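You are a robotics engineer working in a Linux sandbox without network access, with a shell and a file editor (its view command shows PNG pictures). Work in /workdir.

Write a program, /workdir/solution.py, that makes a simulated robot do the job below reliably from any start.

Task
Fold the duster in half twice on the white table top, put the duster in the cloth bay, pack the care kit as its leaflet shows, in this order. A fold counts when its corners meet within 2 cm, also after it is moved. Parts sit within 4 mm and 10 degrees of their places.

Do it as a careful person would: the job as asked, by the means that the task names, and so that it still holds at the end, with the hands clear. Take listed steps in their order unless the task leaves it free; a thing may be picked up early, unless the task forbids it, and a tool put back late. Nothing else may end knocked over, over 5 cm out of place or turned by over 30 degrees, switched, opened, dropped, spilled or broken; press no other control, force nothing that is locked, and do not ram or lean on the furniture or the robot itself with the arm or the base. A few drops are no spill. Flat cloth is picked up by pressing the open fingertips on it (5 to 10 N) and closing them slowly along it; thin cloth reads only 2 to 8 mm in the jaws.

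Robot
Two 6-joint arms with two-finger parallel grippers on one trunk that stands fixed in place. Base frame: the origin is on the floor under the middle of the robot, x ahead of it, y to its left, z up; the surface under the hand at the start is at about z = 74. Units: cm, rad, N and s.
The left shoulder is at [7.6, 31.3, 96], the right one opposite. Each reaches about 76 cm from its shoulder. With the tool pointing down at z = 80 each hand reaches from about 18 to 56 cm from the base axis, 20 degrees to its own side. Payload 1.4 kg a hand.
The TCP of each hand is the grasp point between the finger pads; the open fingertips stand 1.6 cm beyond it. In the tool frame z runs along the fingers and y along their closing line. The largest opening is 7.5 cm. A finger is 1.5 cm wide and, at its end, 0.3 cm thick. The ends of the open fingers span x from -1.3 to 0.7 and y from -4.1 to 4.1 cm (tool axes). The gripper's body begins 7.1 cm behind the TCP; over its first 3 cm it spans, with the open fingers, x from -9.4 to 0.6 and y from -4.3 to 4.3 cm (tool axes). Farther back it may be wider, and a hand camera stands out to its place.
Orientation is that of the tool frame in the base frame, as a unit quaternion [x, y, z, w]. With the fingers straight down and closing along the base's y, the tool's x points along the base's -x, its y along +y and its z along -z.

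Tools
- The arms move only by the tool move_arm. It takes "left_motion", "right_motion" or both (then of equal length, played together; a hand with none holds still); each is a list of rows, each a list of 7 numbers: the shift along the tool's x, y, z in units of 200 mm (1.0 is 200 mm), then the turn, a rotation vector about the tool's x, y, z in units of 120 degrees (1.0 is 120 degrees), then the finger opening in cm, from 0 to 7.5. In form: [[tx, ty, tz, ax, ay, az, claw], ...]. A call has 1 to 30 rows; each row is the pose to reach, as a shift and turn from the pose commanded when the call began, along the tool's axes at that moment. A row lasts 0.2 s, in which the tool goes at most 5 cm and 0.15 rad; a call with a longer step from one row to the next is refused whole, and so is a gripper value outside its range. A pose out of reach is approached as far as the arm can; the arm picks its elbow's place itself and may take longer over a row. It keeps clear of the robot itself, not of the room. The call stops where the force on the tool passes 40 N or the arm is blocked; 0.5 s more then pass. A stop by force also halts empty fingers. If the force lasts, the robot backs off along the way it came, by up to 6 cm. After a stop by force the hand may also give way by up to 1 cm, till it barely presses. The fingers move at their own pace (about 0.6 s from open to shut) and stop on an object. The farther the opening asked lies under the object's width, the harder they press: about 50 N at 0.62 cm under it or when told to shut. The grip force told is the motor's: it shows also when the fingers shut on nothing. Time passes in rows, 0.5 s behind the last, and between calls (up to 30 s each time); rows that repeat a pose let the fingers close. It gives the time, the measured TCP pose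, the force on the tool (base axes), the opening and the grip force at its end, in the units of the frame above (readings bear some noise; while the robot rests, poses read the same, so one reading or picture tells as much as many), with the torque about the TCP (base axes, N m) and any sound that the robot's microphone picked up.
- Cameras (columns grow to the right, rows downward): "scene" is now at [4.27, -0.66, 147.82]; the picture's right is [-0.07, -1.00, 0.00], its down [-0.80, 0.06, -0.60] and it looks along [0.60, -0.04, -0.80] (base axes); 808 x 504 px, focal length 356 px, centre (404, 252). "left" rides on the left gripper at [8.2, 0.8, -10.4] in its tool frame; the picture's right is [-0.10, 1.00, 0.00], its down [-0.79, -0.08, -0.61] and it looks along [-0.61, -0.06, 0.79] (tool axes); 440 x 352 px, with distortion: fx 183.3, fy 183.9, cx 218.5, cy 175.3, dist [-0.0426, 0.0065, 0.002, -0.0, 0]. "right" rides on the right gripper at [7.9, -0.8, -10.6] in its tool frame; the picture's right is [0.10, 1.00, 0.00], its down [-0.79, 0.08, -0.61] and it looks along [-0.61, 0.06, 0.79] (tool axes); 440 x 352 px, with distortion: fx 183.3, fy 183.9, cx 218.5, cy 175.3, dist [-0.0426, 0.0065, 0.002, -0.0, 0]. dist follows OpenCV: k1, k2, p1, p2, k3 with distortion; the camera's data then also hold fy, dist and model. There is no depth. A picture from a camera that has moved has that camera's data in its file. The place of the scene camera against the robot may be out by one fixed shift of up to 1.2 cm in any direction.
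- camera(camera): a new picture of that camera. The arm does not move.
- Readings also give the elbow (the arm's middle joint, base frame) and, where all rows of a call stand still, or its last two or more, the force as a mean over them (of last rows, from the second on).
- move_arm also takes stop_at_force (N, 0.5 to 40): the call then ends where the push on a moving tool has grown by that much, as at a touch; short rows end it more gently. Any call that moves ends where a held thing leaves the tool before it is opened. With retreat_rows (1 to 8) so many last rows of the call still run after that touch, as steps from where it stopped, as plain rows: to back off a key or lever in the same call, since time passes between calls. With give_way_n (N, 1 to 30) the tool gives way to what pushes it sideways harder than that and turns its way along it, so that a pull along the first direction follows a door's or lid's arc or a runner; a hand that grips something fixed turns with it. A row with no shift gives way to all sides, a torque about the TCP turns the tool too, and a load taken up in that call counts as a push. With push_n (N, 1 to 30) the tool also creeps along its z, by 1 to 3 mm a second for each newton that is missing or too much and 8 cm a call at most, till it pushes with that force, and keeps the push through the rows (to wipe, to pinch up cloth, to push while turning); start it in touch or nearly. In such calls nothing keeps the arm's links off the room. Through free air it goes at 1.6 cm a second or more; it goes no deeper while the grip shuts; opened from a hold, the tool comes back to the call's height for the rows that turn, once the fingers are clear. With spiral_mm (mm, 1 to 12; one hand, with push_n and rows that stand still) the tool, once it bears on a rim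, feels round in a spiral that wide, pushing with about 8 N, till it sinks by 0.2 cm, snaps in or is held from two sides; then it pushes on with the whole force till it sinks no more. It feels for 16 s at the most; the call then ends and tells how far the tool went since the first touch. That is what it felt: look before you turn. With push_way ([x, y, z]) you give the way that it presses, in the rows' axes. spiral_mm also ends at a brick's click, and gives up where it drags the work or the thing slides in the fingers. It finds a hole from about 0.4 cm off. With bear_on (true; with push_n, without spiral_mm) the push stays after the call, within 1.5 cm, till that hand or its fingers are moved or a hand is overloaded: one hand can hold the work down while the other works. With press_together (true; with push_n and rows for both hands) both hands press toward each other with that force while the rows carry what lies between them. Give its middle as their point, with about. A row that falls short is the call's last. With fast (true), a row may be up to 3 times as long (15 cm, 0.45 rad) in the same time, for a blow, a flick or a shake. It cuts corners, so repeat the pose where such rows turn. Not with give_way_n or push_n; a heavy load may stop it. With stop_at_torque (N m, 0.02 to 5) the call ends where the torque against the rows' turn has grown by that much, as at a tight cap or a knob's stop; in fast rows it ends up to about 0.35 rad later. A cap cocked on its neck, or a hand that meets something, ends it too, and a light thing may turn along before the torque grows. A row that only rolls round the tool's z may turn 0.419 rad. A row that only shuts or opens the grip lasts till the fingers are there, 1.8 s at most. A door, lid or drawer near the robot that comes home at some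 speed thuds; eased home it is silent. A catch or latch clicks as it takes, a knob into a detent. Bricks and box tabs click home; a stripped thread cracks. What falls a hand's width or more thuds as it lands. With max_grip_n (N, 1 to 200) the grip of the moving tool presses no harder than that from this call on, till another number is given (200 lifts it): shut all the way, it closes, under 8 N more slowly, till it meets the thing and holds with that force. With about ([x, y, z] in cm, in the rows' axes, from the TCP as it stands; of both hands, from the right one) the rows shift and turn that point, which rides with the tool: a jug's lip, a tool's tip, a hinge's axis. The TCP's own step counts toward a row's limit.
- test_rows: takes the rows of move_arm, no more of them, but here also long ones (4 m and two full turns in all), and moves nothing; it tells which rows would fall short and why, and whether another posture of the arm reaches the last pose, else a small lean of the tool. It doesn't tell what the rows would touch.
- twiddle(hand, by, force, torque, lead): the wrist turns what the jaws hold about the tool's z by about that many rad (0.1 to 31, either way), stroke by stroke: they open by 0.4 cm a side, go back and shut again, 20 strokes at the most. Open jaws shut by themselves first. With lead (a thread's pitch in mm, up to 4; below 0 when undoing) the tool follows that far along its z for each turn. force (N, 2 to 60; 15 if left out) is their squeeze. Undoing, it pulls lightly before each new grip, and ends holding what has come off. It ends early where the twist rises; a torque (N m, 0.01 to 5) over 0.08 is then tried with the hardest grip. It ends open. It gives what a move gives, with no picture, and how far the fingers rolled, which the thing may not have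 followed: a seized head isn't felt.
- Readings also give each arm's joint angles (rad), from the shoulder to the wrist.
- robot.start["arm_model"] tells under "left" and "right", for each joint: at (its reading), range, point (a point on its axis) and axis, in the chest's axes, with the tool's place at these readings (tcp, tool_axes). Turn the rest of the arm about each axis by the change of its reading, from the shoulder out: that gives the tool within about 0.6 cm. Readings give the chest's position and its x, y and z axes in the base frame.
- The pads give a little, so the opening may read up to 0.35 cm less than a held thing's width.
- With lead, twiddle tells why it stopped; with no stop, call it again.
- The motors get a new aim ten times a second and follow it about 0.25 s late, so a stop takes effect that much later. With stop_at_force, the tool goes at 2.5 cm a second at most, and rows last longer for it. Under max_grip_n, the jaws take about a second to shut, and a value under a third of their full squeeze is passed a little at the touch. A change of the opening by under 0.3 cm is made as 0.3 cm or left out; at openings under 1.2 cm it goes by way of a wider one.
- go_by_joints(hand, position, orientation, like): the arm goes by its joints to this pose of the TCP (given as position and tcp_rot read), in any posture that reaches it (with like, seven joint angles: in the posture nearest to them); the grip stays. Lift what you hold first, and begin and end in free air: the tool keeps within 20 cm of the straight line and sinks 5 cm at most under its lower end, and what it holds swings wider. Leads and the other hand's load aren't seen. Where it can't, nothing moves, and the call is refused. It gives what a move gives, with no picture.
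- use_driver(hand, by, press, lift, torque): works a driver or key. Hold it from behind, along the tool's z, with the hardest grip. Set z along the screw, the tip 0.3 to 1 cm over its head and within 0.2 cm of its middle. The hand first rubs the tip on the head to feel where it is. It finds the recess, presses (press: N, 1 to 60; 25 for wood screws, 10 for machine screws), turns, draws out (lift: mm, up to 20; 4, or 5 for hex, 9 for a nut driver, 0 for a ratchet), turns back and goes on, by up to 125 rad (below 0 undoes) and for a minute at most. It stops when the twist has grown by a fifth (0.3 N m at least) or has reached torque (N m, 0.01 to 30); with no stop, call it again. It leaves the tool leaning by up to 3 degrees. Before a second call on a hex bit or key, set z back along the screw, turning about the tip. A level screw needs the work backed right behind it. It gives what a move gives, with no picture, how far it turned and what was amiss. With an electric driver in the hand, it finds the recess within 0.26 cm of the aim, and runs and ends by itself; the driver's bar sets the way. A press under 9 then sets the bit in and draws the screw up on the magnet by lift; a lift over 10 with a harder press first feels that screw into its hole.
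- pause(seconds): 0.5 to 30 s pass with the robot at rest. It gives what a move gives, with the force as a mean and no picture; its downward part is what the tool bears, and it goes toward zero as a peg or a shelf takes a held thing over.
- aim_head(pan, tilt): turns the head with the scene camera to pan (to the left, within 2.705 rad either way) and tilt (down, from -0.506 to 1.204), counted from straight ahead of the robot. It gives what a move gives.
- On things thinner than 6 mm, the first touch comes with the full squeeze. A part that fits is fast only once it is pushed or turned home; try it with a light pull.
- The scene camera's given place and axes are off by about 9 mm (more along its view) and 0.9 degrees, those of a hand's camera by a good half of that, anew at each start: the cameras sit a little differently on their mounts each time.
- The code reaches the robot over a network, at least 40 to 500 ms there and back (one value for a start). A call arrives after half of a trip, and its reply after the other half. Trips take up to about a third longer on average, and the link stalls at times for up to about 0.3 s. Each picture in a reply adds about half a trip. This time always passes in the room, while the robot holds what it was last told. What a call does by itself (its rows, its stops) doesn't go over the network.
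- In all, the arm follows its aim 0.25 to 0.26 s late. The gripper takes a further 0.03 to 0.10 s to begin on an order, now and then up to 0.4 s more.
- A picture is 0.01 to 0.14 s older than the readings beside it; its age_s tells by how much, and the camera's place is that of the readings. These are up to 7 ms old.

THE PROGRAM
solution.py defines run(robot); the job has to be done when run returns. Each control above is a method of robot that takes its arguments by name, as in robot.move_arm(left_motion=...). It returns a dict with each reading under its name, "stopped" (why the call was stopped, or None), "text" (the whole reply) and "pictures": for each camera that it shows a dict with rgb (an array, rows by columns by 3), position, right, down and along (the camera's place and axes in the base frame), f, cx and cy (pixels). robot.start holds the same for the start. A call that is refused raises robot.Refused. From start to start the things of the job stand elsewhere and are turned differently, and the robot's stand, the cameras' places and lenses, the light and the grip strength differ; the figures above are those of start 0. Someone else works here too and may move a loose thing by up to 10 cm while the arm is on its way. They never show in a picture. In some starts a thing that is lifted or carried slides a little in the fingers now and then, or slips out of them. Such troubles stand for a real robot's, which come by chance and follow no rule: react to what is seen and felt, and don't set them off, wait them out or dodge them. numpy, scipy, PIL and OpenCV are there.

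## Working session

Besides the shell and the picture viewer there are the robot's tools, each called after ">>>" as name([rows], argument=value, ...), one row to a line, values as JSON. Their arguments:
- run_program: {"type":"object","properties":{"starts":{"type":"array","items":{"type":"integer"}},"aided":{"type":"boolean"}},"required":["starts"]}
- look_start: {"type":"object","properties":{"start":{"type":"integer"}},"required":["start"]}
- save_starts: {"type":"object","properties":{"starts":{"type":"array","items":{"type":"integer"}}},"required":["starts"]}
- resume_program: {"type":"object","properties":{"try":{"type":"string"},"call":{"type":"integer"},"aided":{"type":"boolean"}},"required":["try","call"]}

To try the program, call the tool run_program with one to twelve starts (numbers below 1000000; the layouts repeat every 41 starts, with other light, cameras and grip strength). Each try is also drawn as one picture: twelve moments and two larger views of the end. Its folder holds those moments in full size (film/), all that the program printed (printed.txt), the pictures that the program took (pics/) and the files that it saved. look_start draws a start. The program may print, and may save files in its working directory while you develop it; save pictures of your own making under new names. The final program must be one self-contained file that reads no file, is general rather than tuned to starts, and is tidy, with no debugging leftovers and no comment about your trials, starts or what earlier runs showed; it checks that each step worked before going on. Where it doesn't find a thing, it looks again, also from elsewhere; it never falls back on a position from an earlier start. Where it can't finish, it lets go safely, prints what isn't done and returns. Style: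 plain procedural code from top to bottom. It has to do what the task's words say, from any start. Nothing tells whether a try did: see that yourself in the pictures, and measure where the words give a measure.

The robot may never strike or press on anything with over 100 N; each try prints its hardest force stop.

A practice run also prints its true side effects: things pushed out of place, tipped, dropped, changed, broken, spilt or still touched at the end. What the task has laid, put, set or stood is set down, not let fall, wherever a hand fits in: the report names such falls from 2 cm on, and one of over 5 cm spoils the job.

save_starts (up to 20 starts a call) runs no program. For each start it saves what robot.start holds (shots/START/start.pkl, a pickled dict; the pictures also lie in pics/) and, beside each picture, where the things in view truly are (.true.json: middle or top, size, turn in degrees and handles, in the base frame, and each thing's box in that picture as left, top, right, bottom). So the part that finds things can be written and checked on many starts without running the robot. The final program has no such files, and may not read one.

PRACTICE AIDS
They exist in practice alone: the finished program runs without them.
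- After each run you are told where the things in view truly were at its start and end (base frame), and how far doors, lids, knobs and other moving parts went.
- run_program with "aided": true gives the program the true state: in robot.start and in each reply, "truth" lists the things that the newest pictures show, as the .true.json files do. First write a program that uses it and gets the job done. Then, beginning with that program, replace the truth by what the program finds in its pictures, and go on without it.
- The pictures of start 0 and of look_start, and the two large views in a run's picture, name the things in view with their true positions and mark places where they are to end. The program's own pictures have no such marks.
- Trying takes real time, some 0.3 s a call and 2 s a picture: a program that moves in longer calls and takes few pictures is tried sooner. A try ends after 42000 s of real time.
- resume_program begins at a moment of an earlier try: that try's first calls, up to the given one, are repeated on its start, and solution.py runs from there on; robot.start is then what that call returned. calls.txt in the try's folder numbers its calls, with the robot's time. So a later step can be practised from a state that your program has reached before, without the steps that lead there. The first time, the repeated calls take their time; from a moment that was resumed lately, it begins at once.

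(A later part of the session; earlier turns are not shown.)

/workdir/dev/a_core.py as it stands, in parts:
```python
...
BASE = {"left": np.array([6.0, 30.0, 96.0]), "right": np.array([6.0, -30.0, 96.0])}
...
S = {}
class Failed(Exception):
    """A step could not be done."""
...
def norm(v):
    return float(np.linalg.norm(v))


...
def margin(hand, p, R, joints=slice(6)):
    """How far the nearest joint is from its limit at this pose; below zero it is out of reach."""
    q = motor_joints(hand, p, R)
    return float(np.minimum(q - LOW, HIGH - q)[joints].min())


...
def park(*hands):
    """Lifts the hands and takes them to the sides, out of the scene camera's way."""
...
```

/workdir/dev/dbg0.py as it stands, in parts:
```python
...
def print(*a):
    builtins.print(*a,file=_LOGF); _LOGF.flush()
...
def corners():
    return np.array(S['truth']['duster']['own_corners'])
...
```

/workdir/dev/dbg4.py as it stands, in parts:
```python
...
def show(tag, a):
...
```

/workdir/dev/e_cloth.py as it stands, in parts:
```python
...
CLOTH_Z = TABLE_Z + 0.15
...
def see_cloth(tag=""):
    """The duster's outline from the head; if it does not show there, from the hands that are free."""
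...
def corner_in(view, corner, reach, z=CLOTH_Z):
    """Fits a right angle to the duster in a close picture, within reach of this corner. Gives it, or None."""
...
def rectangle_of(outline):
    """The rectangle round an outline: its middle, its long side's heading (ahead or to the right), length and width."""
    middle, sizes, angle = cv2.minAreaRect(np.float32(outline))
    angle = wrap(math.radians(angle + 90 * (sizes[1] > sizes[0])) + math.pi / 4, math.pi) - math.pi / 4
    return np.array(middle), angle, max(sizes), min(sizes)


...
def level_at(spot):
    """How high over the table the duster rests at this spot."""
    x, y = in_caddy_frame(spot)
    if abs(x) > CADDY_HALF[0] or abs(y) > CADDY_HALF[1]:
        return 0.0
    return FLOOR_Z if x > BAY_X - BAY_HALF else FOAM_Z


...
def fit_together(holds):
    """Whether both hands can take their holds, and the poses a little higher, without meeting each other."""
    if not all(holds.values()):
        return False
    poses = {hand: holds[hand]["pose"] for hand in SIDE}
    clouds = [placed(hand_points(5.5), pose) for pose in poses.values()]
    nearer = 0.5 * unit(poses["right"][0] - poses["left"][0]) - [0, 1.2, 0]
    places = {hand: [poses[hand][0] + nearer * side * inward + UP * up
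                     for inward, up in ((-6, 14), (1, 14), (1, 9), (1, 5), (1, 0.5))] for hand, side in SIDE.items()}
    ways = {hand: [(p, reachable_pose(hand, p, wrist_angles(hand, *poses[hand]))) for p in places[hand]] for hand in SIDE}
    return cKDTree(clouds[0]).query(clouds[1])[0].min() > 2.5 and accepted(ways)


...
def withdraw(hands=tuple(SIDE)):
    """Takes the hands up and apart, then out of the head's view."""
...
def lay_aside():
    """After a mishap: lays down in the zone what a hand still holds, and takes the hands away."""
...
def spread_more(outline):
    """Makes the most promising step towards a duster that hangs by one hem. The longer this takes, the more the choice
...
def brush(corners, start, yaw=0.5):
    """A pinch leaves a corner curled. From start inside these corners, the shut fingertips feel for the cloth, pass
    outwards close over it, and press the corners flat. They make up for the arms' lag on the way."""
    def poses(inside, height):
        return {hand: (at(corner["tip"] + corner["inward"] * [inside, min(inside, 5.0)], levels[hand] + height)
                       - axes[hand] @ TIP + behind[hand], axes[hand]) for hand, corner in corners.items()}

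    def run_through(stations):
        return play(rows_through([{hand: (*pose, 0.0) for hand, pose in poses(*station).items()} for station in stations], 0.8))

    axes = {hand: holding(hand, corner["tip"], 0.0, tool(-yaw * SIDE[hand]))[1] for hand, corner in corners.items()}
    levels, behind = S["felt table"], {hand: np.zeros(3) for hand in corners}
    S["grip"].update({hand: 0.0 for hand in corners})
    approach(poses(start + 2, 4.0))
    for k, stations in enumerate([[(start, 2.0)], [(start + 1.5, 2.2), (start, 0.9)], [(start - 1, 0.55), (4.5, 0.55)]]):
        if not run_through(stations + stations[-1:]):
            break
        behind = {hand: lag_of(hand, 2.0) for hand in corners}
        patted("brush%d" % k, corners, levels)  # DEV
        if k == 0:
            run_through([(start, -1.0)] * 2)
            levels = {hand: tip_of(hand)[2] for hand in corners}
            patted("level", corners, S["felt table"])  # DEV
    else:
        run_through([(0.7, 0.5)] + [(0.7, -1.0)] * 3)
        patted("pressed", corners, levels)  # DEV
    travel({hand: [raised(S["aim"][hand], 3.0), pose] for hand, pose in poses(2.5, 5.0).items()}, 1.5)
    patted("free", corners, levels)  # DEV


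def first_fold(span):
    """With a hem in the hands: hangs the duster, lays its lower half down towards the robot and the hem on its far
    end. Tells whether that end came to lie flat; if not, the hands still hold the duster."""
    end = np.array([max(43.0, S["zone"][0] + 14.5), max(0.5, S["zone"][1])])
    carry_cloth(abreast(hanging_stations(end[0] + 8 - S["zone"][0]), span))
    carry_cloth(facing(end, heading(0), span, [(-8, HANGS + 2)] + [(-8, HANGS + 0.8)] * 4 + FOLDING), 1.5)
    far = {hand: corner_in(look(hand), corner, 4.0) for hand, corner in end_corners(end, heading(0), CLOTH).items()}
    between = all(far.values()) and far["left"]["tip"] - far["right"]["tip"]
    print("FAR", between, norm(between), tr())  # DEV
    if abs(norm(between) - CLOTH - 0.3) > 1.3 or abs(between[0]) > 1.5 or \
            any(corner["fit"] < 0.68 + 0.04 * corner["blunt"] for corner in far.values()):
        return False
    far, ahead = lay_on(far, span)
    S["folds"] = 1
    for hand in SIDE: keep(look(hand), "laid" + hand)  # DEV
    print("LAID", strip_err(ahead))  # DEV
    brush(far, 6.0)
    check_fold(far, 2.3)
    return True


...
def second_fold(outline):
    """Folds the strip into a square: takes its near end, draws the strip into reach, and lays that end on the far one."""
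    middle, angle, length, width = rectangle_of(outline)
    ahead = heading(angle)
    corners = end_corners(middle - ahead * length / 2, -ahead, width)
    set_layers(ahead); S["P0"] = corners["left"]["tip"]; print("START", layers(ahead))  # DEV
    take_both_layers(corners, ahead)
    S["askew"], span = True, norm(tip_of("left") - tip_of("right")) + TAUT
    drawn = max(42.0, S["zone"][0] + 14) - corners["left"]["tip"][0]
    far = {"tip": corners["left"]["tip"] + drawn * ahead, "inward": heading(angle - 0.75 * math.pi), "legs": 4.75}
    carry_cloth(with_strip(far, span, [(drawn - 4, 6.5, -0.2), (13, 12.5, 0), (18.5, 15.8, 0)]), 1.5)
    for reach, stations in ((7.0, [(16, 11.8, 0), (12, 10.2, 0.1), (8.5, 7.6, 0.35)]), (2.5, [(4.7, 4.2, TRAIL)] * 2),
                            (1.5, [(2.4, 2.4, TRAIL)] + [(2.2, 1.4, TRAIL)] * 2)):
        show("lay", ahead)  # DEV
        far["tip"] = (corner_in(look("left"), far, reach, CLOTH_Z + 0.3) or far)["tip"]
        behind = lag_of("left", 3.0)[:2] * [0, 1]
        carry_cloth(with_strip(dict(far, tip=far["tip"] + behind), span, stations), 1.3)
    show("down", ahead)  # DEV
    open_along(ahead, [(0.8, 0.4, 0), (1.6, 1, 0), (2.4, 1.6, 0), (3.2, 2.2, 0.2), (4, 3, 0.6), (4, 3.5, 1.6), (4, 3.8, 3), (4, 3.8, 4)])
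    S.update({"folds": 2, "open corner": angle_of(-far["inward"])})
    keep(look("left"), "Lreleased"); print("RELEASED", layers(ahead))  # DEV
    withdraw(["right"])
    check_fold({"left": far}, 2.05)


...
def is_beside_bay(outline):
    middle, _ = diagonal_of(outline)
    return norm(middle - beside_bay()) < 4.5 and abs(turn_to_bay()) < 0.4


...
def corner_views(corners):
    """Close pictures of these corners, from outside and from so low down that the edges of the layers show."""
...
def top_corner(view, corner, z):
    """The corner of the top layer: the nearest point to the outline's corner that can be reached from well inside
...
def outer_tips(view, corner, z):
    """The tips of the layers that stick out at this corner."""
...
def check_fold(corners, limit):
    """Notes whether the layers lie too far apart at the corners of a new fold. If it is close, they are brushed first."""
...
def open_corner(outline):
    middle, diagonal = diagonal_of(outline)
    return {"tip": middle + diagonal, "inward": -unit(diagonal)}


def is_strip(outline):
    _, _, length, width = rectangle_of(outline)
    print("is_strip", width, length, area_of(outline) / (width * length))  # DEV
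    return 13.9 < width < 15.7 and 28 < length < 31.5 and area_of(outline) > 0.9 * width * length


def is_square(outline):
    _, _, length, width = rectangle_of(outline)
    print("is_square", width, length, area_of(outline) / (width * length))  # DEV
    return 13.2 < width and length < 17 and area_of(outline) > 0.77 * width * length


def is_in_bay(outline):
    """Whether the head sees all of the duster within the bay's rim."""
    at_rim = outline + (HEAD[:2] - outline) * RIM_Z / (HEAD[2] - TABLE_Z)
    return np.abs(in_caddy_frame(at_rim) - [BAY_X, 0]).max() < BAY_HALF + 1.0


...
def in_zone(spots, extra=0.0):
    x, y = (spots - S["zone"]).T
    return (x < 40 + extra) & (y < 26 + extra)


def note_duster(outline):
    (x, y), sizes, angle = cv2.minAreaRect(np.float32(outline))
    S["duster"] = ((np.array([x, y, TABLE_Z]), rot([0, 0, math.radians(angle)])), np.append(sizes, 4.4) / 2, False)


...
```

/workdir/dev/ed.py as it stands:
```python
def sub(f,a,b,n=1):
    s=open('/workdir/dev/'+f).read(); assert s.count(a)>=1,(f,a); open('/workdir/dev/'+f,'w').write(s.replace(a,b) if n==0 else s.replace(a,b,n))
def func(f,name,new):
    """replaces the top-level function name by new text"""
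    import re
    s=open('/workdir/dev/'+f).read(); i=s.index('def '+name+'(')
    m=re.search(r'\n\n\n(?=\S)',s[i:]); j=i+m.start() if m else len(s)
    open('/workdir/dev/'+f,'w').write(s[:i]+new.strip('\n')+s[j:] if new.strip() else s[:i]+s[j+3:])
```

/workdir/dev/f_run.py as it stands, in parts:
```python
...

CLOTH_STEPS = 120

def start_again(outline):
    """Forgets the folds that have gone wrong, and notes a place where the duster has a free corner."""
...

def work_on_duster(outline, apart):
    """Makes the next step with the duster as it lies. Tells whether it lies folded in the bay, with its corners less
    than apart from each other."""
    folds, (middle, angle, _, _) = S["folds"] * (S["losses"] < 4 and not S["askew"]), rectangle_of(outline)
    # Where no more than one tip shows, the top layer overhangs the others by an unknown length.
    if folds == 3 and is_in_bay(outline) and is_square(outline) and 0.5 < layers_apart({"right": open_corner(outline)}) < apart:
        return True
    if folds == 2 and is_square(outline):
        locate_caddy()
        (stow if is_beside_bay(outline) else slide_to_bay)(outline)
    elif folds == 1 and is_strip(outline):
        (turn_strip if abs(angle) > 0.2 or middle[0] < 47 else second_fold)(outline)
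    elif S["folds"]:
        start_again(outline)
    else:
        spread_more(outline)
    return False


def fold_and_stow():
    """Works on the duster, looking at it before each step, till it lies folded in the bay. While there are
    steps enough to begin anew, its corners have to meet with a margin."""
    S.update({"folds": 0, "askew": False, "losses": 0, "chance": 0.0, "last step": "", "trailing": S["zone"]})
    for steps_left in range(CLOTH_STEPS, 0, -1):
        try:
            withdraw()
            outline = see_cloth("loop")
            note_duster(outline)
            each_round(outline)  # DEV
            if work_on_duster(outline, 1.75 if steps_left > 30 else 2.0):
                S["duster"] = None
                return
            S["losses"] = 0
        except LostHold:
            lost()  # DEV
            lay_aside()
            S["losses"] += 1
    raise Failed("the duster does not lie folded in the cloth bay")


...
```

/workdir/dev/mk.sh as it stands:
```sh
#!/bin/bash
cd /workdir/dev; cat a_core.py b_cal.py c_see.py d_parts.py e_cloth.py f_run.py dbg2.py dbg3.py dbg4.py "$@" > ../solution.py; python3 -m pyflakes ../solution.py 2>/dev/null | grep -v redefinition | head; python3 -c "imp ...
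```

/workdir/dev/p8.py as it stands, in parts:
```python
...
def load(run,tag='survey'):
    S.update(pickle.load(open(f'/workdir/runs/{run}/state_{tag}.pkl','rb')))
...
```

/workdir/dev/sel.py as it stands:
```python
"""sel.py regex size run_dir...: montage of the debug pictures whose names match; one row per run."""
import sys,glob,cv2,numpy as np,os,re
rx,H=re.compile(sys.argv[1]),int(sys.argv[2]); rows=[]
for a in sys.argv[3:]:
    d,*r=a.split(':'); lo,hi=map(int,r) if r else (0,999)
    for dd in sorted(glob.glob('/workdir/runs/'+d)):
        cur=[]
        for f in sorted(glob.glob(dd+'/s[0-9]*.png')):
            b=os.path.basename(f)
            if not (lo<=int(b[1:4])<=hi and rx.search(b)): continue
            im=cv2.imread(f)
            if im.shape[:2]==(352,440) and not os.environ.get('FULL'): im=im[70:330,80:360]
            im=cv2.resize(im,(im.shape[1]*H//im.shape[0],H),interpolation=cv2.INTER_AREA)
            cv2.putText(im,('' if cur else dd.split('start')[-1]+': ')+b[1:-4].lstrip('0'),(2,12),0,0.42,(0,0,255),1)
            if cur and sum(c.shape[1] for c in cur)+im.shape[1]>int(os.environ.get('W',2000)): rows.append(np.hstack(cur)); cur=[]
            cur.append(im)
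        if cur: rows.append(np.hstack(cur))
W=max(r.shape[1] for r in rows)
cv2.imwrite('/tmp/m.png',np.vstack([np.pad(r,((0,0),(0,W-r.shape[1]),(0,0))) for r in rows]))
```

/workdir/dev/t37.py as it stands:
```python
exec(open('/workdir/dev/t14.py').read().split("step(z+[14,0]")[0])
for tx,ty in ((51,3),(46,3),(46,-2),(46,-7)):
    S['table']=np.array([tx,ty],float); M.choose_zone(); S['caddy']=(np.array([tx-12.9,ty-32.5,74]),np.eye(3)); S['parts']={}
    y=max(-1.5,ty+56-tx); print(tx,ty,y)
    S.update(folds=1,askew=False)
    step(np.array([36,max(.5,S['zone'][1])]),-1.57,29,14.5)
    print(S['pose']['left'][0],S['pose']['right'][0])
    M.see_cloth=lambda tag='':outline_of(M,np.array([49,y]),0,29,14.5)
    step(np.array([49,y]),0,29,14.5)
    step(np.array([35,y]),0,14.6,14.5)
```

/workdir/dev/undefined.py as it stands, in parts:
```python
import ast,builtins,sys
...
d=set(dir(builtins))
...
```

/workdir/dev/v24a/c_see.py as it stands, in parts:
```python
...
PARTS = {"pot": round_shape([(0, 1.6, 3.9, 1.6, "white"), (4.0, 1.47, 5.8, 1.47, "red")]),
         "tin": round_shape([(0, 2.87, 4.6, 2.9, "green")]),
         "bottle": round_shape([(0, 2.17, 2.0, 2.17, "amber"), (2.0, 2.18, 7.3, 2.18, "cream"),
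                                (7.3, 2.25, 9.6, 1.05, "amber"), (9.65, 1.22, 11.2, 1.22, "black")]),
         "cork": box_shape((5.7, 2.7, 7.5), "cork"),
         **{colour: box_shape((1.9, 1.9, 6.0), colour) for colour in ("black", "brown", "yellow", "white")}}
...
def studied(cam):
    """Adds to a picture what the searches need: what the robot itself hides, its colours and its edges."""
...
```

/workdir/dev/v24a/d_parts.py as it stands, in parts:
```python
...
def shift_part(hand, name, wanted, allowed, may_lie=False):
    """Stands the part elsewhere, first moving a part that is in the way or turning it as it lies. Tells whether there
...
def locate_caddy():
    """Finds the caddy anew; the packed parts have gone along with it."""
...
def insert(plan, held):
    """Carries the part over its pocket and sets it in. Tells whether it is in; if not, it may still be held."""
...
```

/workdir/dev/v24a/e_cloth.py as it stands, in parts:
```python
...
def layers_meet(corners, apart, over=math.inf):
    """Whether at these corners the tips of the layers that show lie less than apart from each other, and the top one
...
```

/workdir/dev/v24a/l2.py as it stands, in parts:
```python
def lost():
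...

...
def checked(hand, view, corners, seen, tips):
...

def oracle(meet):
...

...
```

>>> resume_program(try="205_start70", call=347, aided=true)

```text
start 70: the program ran to its end; ended at 528 s after 19 calls; force stops 0; side effects: none; picture: runs/212_start70/film.png
truly, at the start (base frame, cm): duster middle [44.6, 5.1, 76.0], its own corners [[39.4, 4.4, 74.1], [42.4, -6.0, 74.1], [38.4, 2.6, 78.0], [48.4, 17.6, 74.1]], 21% lying open; cloth bay top [44.5, -29.5, 74.4], turned -90.0 degrees; worktop oil bottle middle [39.5, 31.3, 79.6], turned 155.0 degrees; green beeswax tin middle [51.8, 22.6, 76.3], turned 132.0 degrees; touch up pot middle [43.8, 52.3, 76.9], turned 64.0 degrees; cork block middle [52.3, 42.6, 77.7], turned -66.0 degrees; brown filler stick middle [21.3, 33.2, 77.0], turned -162.0 degrees; white filler stick middle [36.5, 38.0, 77.0], turned 56.0 degrees; black filler stick middle [27.0, 10.7, 77.0], turned -75.0 degrees; yellow filler stick middle [53.6, 52.4, 77.0], turned 89.0 degrees; care kit caddy middle [38.1, -29.5, 75.7], turned -90.0 degrees
truly, at the end (base frame, cm): duster middle [42.5, 4.4, 74.2], its own corners [[28.3, -10.1, 74.9], [28.1, 18.7, 74.9], [56.5, 18.7, 75.1], [55.8, -7.6, 75.2]], 97% lying open; white table top top [51.0, 3.0, 74.0], turned -90.0 degrees; cloth bay top [45.5, -29.5, 74.4], turned -90.0 degrees; worktop oil bottle middle [31.9, 46.9, 79.6], turned -172.0 degrees; green beeswax tin middle [45.4, 34.7, 76.3], turned 154.0 degrees; touch up pot middle [43.8, 52.3, 76.9], turned 64.0 degrees; cork block middle [52.3, 42.6, 77.7], turned -66.0 degrees; brown filler stick middle [21.3, 33.2, 77.0], turned -162.0 degrees; white filler stick middle [36.5, 38.0, 77.0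], turned 56.0 degrees; black filler stick middle [42.5, 43.6, 77.0], turned 21.0 degrees; yellow filler stick middle [53.6, 52.4, 77.0], turned 89.0 degrees; care kit caddy middle [39.2, -29.5, 75.7], turned -90.0 degrees; folded shorts middle [36.0, 83.8, 76.4], turned -89.0 degrees; folded shorts middle [35.4, 82.9, 74.8], turned -91.0 degrees
```

```bash
cd /workdir/dev; cut -c1-260 ../runs/212_start70/log.txt; W=1900 python3 sel.py '.' 330 212_start70 >/dev/null; cat t14.py
```

```text
 505.9 top 1 loop ([[28.4, -10.0, 75.2], [28.2, 18.7, 74.9], [56.5, 18.7, 75.1], [55.7, -7.6, 75.2]], 0.97, 75.6) area 825 [28.7, 28.3, 26.3, 27.4, 40.2, 38.1]
 505.9 BRUSHNEAR {'left': np.float64(0.5), 'right': np.float64(0.7)} ([[28.4, -10.0, 75.2], [28.2, 18.7, 74.9], [56.5, 18.7, 75.1], [55.7, -7.6, 75.2]], 0.97, 75.6)
 512.1    pat brush0 left [6.97 1.58 2.62] [-0.9, -0.6, 0.7] False
 512.1    pat brush0 right [ 7.16 -1.89  3.01] [0.9, 0.5, 0.2] False
 514.1    pat level left [6.8  1.5  0.22] [-1.0, 1.2, 10.8] False
 514.1    pat level right [ 6.75 -1.53  0.17] [0.9, -1.5, 10.0] False
 516.5    pat brush1 left [6.42 1.43 0.81] [0.4, 0.3, 0.7] [[-0.1, 0.2, 0.8]]
 516.5    pat brush1 right [ 6.32 -1.42  0.55] [0.2, 0.0, 0.4] [[-0.1, 0.1, 1.1]]
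 518.5    pat brush2 left [ 4.48 -0.05  0.41] [0.4, 0.3, -0.5] False
 518.5    pat brush2 right [4.5  0.05 0.33] [0.8, -0.1, 1.1] False
 520.9    pat pressed left [ 0.83 -0.16  0.04] [-1.0, 1.7, 10.3] [[-0.5, 0.2, -0.1]]
 520.9    pat pressed right [ 1.    0.19 -0.03] [-0.9, -0.9, 5.6] [[-0.2, -0.0, -0.1]]
 522.8    pat free left [2.4  0.05 4.85] [0.7, 0.8, -0.7] False
 522.8    pat free right [2.34 0.14 4.91] [0.3, 0.0, -0.7] False
 528.0 top 6 loop ([[28.3, -10.1, 74.9], [28.1, 18.7, 74.9], [56.5, 18.7, 75.1], [55.8, -7.6, 75.2]], 0.97, 75.6) area 826 [28.8, 28.4, 26.3, 27.6, 40.3, 38.2]
from mock import *
M=load('128_start14','half'); S=M.S; M.print=lambda *a:None
M.layers_meet=lambda c,*a:M.corner_views(c) and True; M.top=lambda *a,**k:None; M.mark=lambda t:None
M.locate_caddy=M.show=M.watch=M.patted=lambda *a,**k:None
S.update({'dice': np.random.default_rng(0), 'askew': False, 'folds': 0, 'chance': 0.0, 'last step': '', 'trailing': S['zone']})
z=S['zone']; M.tr=lambda:([[0,0,74],[1,0,74],[0,1,74],[0,0,74.2]],1,1)
def step(*a):
    M.withdraw(); t=S['robot'].t; r=M.work_on_duster(outline_of(M,*a),0,1.75); print(a[1:],r,S['last step'],S['folds'],round(S['robot'].t-t))
M.see_cloth=lambda tag='':outline_of(M,z+[12,0],1.4,30,10)
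step(z+[14,0],1.5,20,10)
step(z+[18,0],0.8,22,22)
step(z+[12,0],1.57,29,20)
step(z+[16,0],1.57,29,28.8)
step(np.array([36,0.5]),1.57,29,14.5)
step(np.array([49,0.5]),0,29,14.5)
step(np.array([36,0.5]),0,14.6,14.5)
step(M.beside_bay(),0,14.6,14.5)
step(M.placed(np.array([M.BAY_X,0,0]),S['caddy'])[:2],0,14.6,14.5)
S['folds']=1; S['askew']=True
step(np.array([36,0.5]),1.57,29,14.5)
```

View /tmp/m.png

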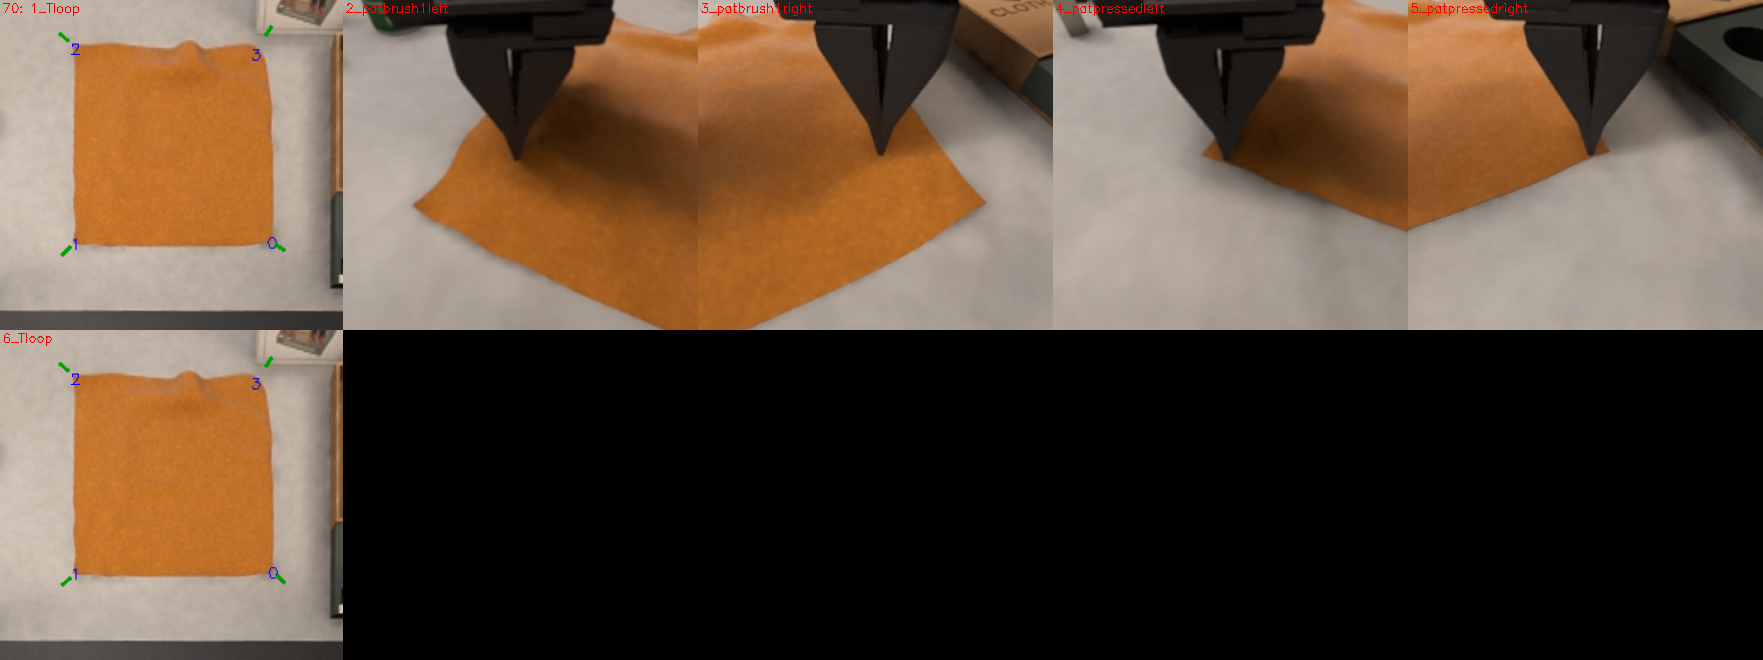

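```bash
cd /workdir/dev; sed -i "s/M.layers_meet=lambda c,\*a:M.corner_views(c) and True/M.layers_apart=lambda c,*a:M.corner_views(c) and 1.9/; s/,0,1.75)/,2.0)/; s/'askew': False, 'folds'/'losses': 0, 'askew': False, 'folds'/" t14.py
cat > l3.py <<'E'

_la, _cz, _er = layers_apart, clear_zone, each_round
def layers_apart(c, laid_on=False):
    r = _la(c, laid_on)
    if S['folds'] == 3 and S['last']['time'] < 1700: print('AGAIN', r); return 99
    return r

def clear_zone():
    _cz()
    for name, (p, R) in list(S['parts'].items()):
        if norm(p[:2] - BASE['left'][:2]) > 66:
            print('FARPART', name, shift_part("left", name, S["zone"] + [8, 40], lambda spots: ~in_zone(spots, 4.5))); park('left')

def each_round(outline):
    try: _er(outline)
    except Failed:
        S['packed'] = list(PARTS); raise
E
./mk.sh l2.py; timeout 300 python3 t14.py 2>&1 | tail -12 | cut -c1-200; timeout 300 python3 t37.py 2>&1 | tail -8 | cut -c1-200;  ./mk.sh l2.py l3.py; python3 undefined.py
```

```text
(1.5, 20, 10) False by_point 0 57
(0.8, 22, 22) False by_corner 0 28
(1.57, 29, 20) False by_edge 0 44
(1.57, 29, 28.8) False by_edge 1 76
(1.57, 29, 14.5) False by_edge 1 17
(0, 29, 14.5) False by_edge 2 79
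(0, 14.6, 14.5) False by_edge 2 17
(0, 14.6, 14.5) False by_edge 3 26
(0, 14.6, 14.5) True by_edge 3 3
(1.57, 29, 14.5) False by_edge 0 44
[39.42  9.54 79.03] [56.03  5.43 78.71]
(0, 29, 14.5) False  2 79
(0, 14.6, 14.5) False  2 17
46 -7 3
(-1.57, 29, 14.5) False  1 17
[39.42  4.63 79.03] [56.22  0.74 78.83]
(0, 29, 14.5) False  2 79
(0, 14.6, 14.5) False  2 17
undefined set()
```

```bash
cd /workdir/dev; cat > /tmp/e.py <<'E'
import sys; sys.path.insert(0,'/workdir/dev')
from ed import *
f='e_cloth.py'
func(f,'layers_apart','''def layers_apart(corners):
    """How far apart the tips of the layers lie at these corners, and the corners as seen. On the table, where a layer
    was just laid on the given corners, this takes in how far it overhangs and hides them."""
    views, apart, seen = corner_views(corners), [], {}
    for hand, corner in corners.items():
        level = level_at(corner["tip"] + 5 * corner["inward"])
        view, z = views[hand], CLOTH_Z + 0.2 + level
        seen[hand] = corner_in(view, dict(corner, legs=6.0), 3.0, z)
        if seen[hand] is None:
            checked(hand, view, corners, None, None); oracle(99)  # DEV
            return math.inf, None
        tips = [top_corner(view, seen[hand], z), seen[hand]["tip"], *outer_tips(view, seen[hand], z)]
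        apart += [norm(a - b) for a in tips for b in tips]
        if level == 0:
            apart.append(norm(tips[0] - corner["tip"]) - norm(tips[0] - tips[1]) + 0.7)
        checked(hand, view, corners, seen[hand], tips)  # DEV
    oracle(round(max(apart), 1))  # DEV
    return max(apart), seen
''')
func(f,'check_fold','''def layers_meet(corners, limit):
    """Whether the layers lie less than limit apart at these corners; if it is close, after brushing them. Where only
    one tip shows, the top layer overhangs the others by an unknown length."""
    apart, seen = layers_apart(corners)
    if limit - 0.5 < apart < limit + 2:
        brush(seen, 6.0)
        apart, _ = layers_apart(corners)
    return 0.5 < apart < limit
''')
sub(f,'''    check_fold({"left": far}, 2.05)
''','''    S["askew"] = not layers_meet({"left": far}, 2.05)
''')
sub(f,'''    check_fold(far, 2.3)
''','''    S["askew"] = not layers_meet(far, 2.3)
''')
sub(f,'''    levels, behind = S["felt table"], {hand: np.zeros(3) for hand in corners}
''','''    levels = {hand: S["felt table"][hand] + level_at(corner["tip"] + start * corner["inward"]) for hand, corner in corners.items()}
    behind = {hand: np.zeros(3) for hand in corners}
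''')
f='f_run.py'
sub(f,'CLOTH_STEPS = 120','''# For so many seconds the duster is tried anew.
CLOTH_TIME = 8000''')
func(f,'work_on_duster','''def work_on_duster(outline, apart):
    """Makes the next step with the duster as it lies. Tells whether it lies folded in the bay, with its corners less
    than apart from each other."""
    S["history"].append(S["folds"])
    stalled = S["history"][-7:] == 7 * [S["folds"]]
    folds, (middle, angle, _, _) = S["folds"] * (not stalled and not S["askew"]), rectangle_of(outline)
    if folds == 3 and is_in_bay(outline) and is_square(outline) and layers_meet({"right": open_corner(outline)}, apart):
        return True
    if folds == 2 and is_square(outline):
        locate_caddy()
        (stow if is_beside_bay(outline) else slide_to_bay)(outline)
    elif folds == 1 and is_strip(outline):
        (turn_strip if abs(angle) > 0.2 or middle[0] < 47 else second_fold)(outline)
    elif S["folds"]:
        start_again(outline)
    else:
        spread_more(outline)
    return False
''')
func(f,'fold_and_stow','''def fold_and_stow():
    """Works on the duster, looking at it before each step, till it lies folded in the bay. While there is time
    enough to begin anew, its corners have to meet with a margin."""
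    S.update({"folds": 0, "history": [], "askew": False, "losses": 0, "chance": 0.0, "last step": "", "trailing": S["zone"]})
    while S["last"]["time"] < CLOTH_TIME or S["folds"]:
        try:
            withdraw()
            outline = see_cloth("loop")
            note_duster(outline)
            each_round(outline)  # DEV
            if work_on_duster(outline, 1.75 if S["last"]["time"] < 0.75 * CLOTH_TIME else 2.0):
                S["duster"] = None
                return
            S["losses"] = 0
        except LostHold:
            lost()  # DEV
            lay_aside()
            S["losses"] += 1
    raise Failed("the duster does not lie folded in the cloth bay")
''')
E
python3 /tmp/e.py; sed -i "s/M.corner_views(c) and 1.9/M.corner_views(c) and (1.9,c)/; s/'losses': 0,/'history': [], 'losses': 0,/" t14.py
python3 - <<'E'
s=open('l3.py').read()
s=s.replace('''_la, _cz, _er = layers_apart,''','''_la, _cz, _er = layers_meet,''').replace('''def layers_apart(c, laid_on=False):
    r = _la(c, laid_on)''','''def layers_meet(c, limit):
    r = _la(c, limit)''').replace('return 99','return False')
open('l3.py','w').write(s)
E
./mk.sh l2.py; timeout 300 python3 t14.py 2>&1 | tail -12 | cut -c1-200;  ./mk.sh l2.py l3.py; python3 undefined.py; cat l3.py; sed -n '/^def locate_caddy/,/^def read_labels/p' d_parts.py
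```

```text
(1.5, 20, 10) False by_point 0 57
(0.8, 22, 22) False by_corner 0 28
(1.57, 29, 20) False by_edge 0 44
(1.57, 29, 28.8) False by_edge 1 76
(1.57, 29, 14.5) False by_edge 1 17
(0, 29, 14.5) False by_edge 2 79
(0, 14.6, 14.5) False by_edge 2 17
(0, 14.6, 14.5) False by_edge 3 26
(0, 14.6, 14.5) True by_edge 3 22
(1.57, 29, 14.5) False by_edge 0 44
undefined set()

_la, _cz, _er = layers_meet, clear_zone, each_round
def layers_meet(c, limit):
    r = _la(c, limit)
    if S['folds'] == 3 and S['last']['time'] < 1700: print('AGAIN', r); return False
    return r

def clear_zone():
    _cz()
    for name, (p, R) in list(S['parts'].items()):
        if norm(p[:2] - BASE['left'][:2]) > 66:
            print('FARPART', name, shift_part("left", name, S["zone"] + [8, 40], lambda spots: ~in_zone(spots, 4.5))); park('left')

def each_round(outline):
    try: _er(outline)
    except Failed:
        S['packed'] = list(PARTS); raise
def locate_caddy():
    """Finds the caddy anew; the packed parts have gone along with it."""
    park("right")
    views = [look("scene")]
    score, pose = find_caddy(views)
    if score < SEEN or norm(pose[0] - S["caddy"][0]) > 0.5:
        spot = (S["caddy"] if score < SEEN else pose)[0]
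        score, pose = find_caddy(views + overviews(spot, "right"))
        if score < SEEN:
            raise Failed("the caddy is not to be found")
        S["caddy"] = pose
        S["parts"].update({name: pocket_pose(name) for name in S["packed"]})
    print("caddy", score, pose[0], np.degrees(rotvec(pose[1])[2]), S["truth"].get("care kit caddy", {}).get("centre"))  # DEV


def push_caddy(wall, towards, yaw, pitch, distance):
    """Pushes on a point of the caddy's wall with both open fingertips; wall, towards and yaw are in its frame."""
    R, way = S["caddy"][1] @ tool(yaw, pitch), S["caddy"][1] @ at(heading(towards), 0)
    fingers = finger_points(OPEN, 1)[:16] @ R.T
    touch = placed(at(wall, 1.4), S["caddy"]) - way * (fingers @ way).max() - UP * fingers[:, 2].min()
    S["grip"]["right"] = OPEN
    if go_over("right", (touch - 1.2 * way + UP * 4, R)):
        straight("right", touch - 1.2 * way, step=1.5)
        straight("right", touch + way * distance, step=0.6)
        behind = float((S["aim"]["right"][0] - S["pose"]["right"][0]) @ way)
        straight("right", touch + way * (distance + min(behind + 0.2, 2.2)), step=0.4, rest=1)
        st("right", "pushed")  # DEV
        straight("right", S["pose"]["right"][0] - 1.3 * way, step=1.0)
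    locate_caddy()


def slide_caddy_sideways(y):
    for _ in range(3):
        by = y - S["caddy"][0][1]
        if abs(by) > 1.2:
            side = math.copysign(1, by)
            push_caddy((0, -side * CADDY_HALF[1]), side * math.pi / 2, -math.pi / 2, 0.0 if by > 0 else 0.6, abs(by))


def bring_pockets_in_reach():
    """Where the front pockets lie too close to the robot, pushes the empty caddy a little way off."""
    shifts = [(0, 0), (1.5, 0), (3, 0)] + [(3, -aside) for aside in (2.5, 5, 7.5, 10, 12.5)]
    ahead, aside = next((shift for shift in shifts if pockets_in_reach(np.array(shift) - [0.7, 0])), shifts[-1])
    print("shift caddy", ahead, aside)  # DEV
    slide_caddy_sideways(S["caddy"][0][1] + aside)
    if ahead:
        push_caddy((BAY_X + BAY_HALF, 0), 0.0, 0.0, 0.6, ahead)


def read_labels():
```

```bash
cd /workdir/dev; cat > /tmp/e.py <<'E'
import sys; sys.path.insert(0,'/workdir/dev')
from ed import *
f='e_cloth.py'
sub(f,'''    """How far apart the tips of the layers lie at these corners, and the corners as seen. On the table, where a layer
    was just laid on the given corners, this takes in how far it overhangs and hides them."""''','''    """How far apart the tips of the layers lie at these corners, and the corners as seen. The top layer may overhang
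    and hide the others. On the table it was just laid on the given corners, which tells by how much; in the bay more
    than one tip has to show."""''')
sub(f,'''norm(tips[0] - tips[1]) + 0.7)
''','''norm(tips[0] - tips[1]) + 0.7)
        elif max(apart) < 0.5:
            apart.append(math.inf)
''')
sub(f,'''if it is close, after brushing them. Where only
    one tip shows, the top layer overhangs the others by an unknown length."""''','''if it is close, after brushing them."""''')
sub(f,'return 0.5 < apart < limit','return apart < limit')
sub(f,'oracle(round(max(apart), 1))','oracle("%.1f" % max(apart))')
E
python3 /tmp/e.py; ./mk.sh l2.py l3.py; python3 undefined.py; cat > t41.py <<'E'
from t34 import *
import glob
M.checked=lambda *a:None; M.oracle=lambda *a:None
for f in sorted(glob.glob('/workdir/runs/205_start6[03]/v*chk[23]*.pkl')):
    d=pickle.load(open(f,'rb')); S.update(d['S']); view=M.studied(d['view'])
    M.corner_views=lambda c:{view['name']:view}
    print(f[-30:],M.layers_apart(d['S']['far'])[0])
E
python3 t41.py
```

```text
undefined set()
/205_start60/v143_chk2left.pkl 2.7306288064177897
205_start60/v152_chk3right.pkl inf
/205_start63/v060_chk2left.pkl 1.115671198078634
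205_start63/v069_chk3right.pkl 1.1903876527010664
/205_start63/v171_chk2left.pkl 1.8553975315279523
205_start63/v180_chk3right.pkl 0.7632168761236917
```

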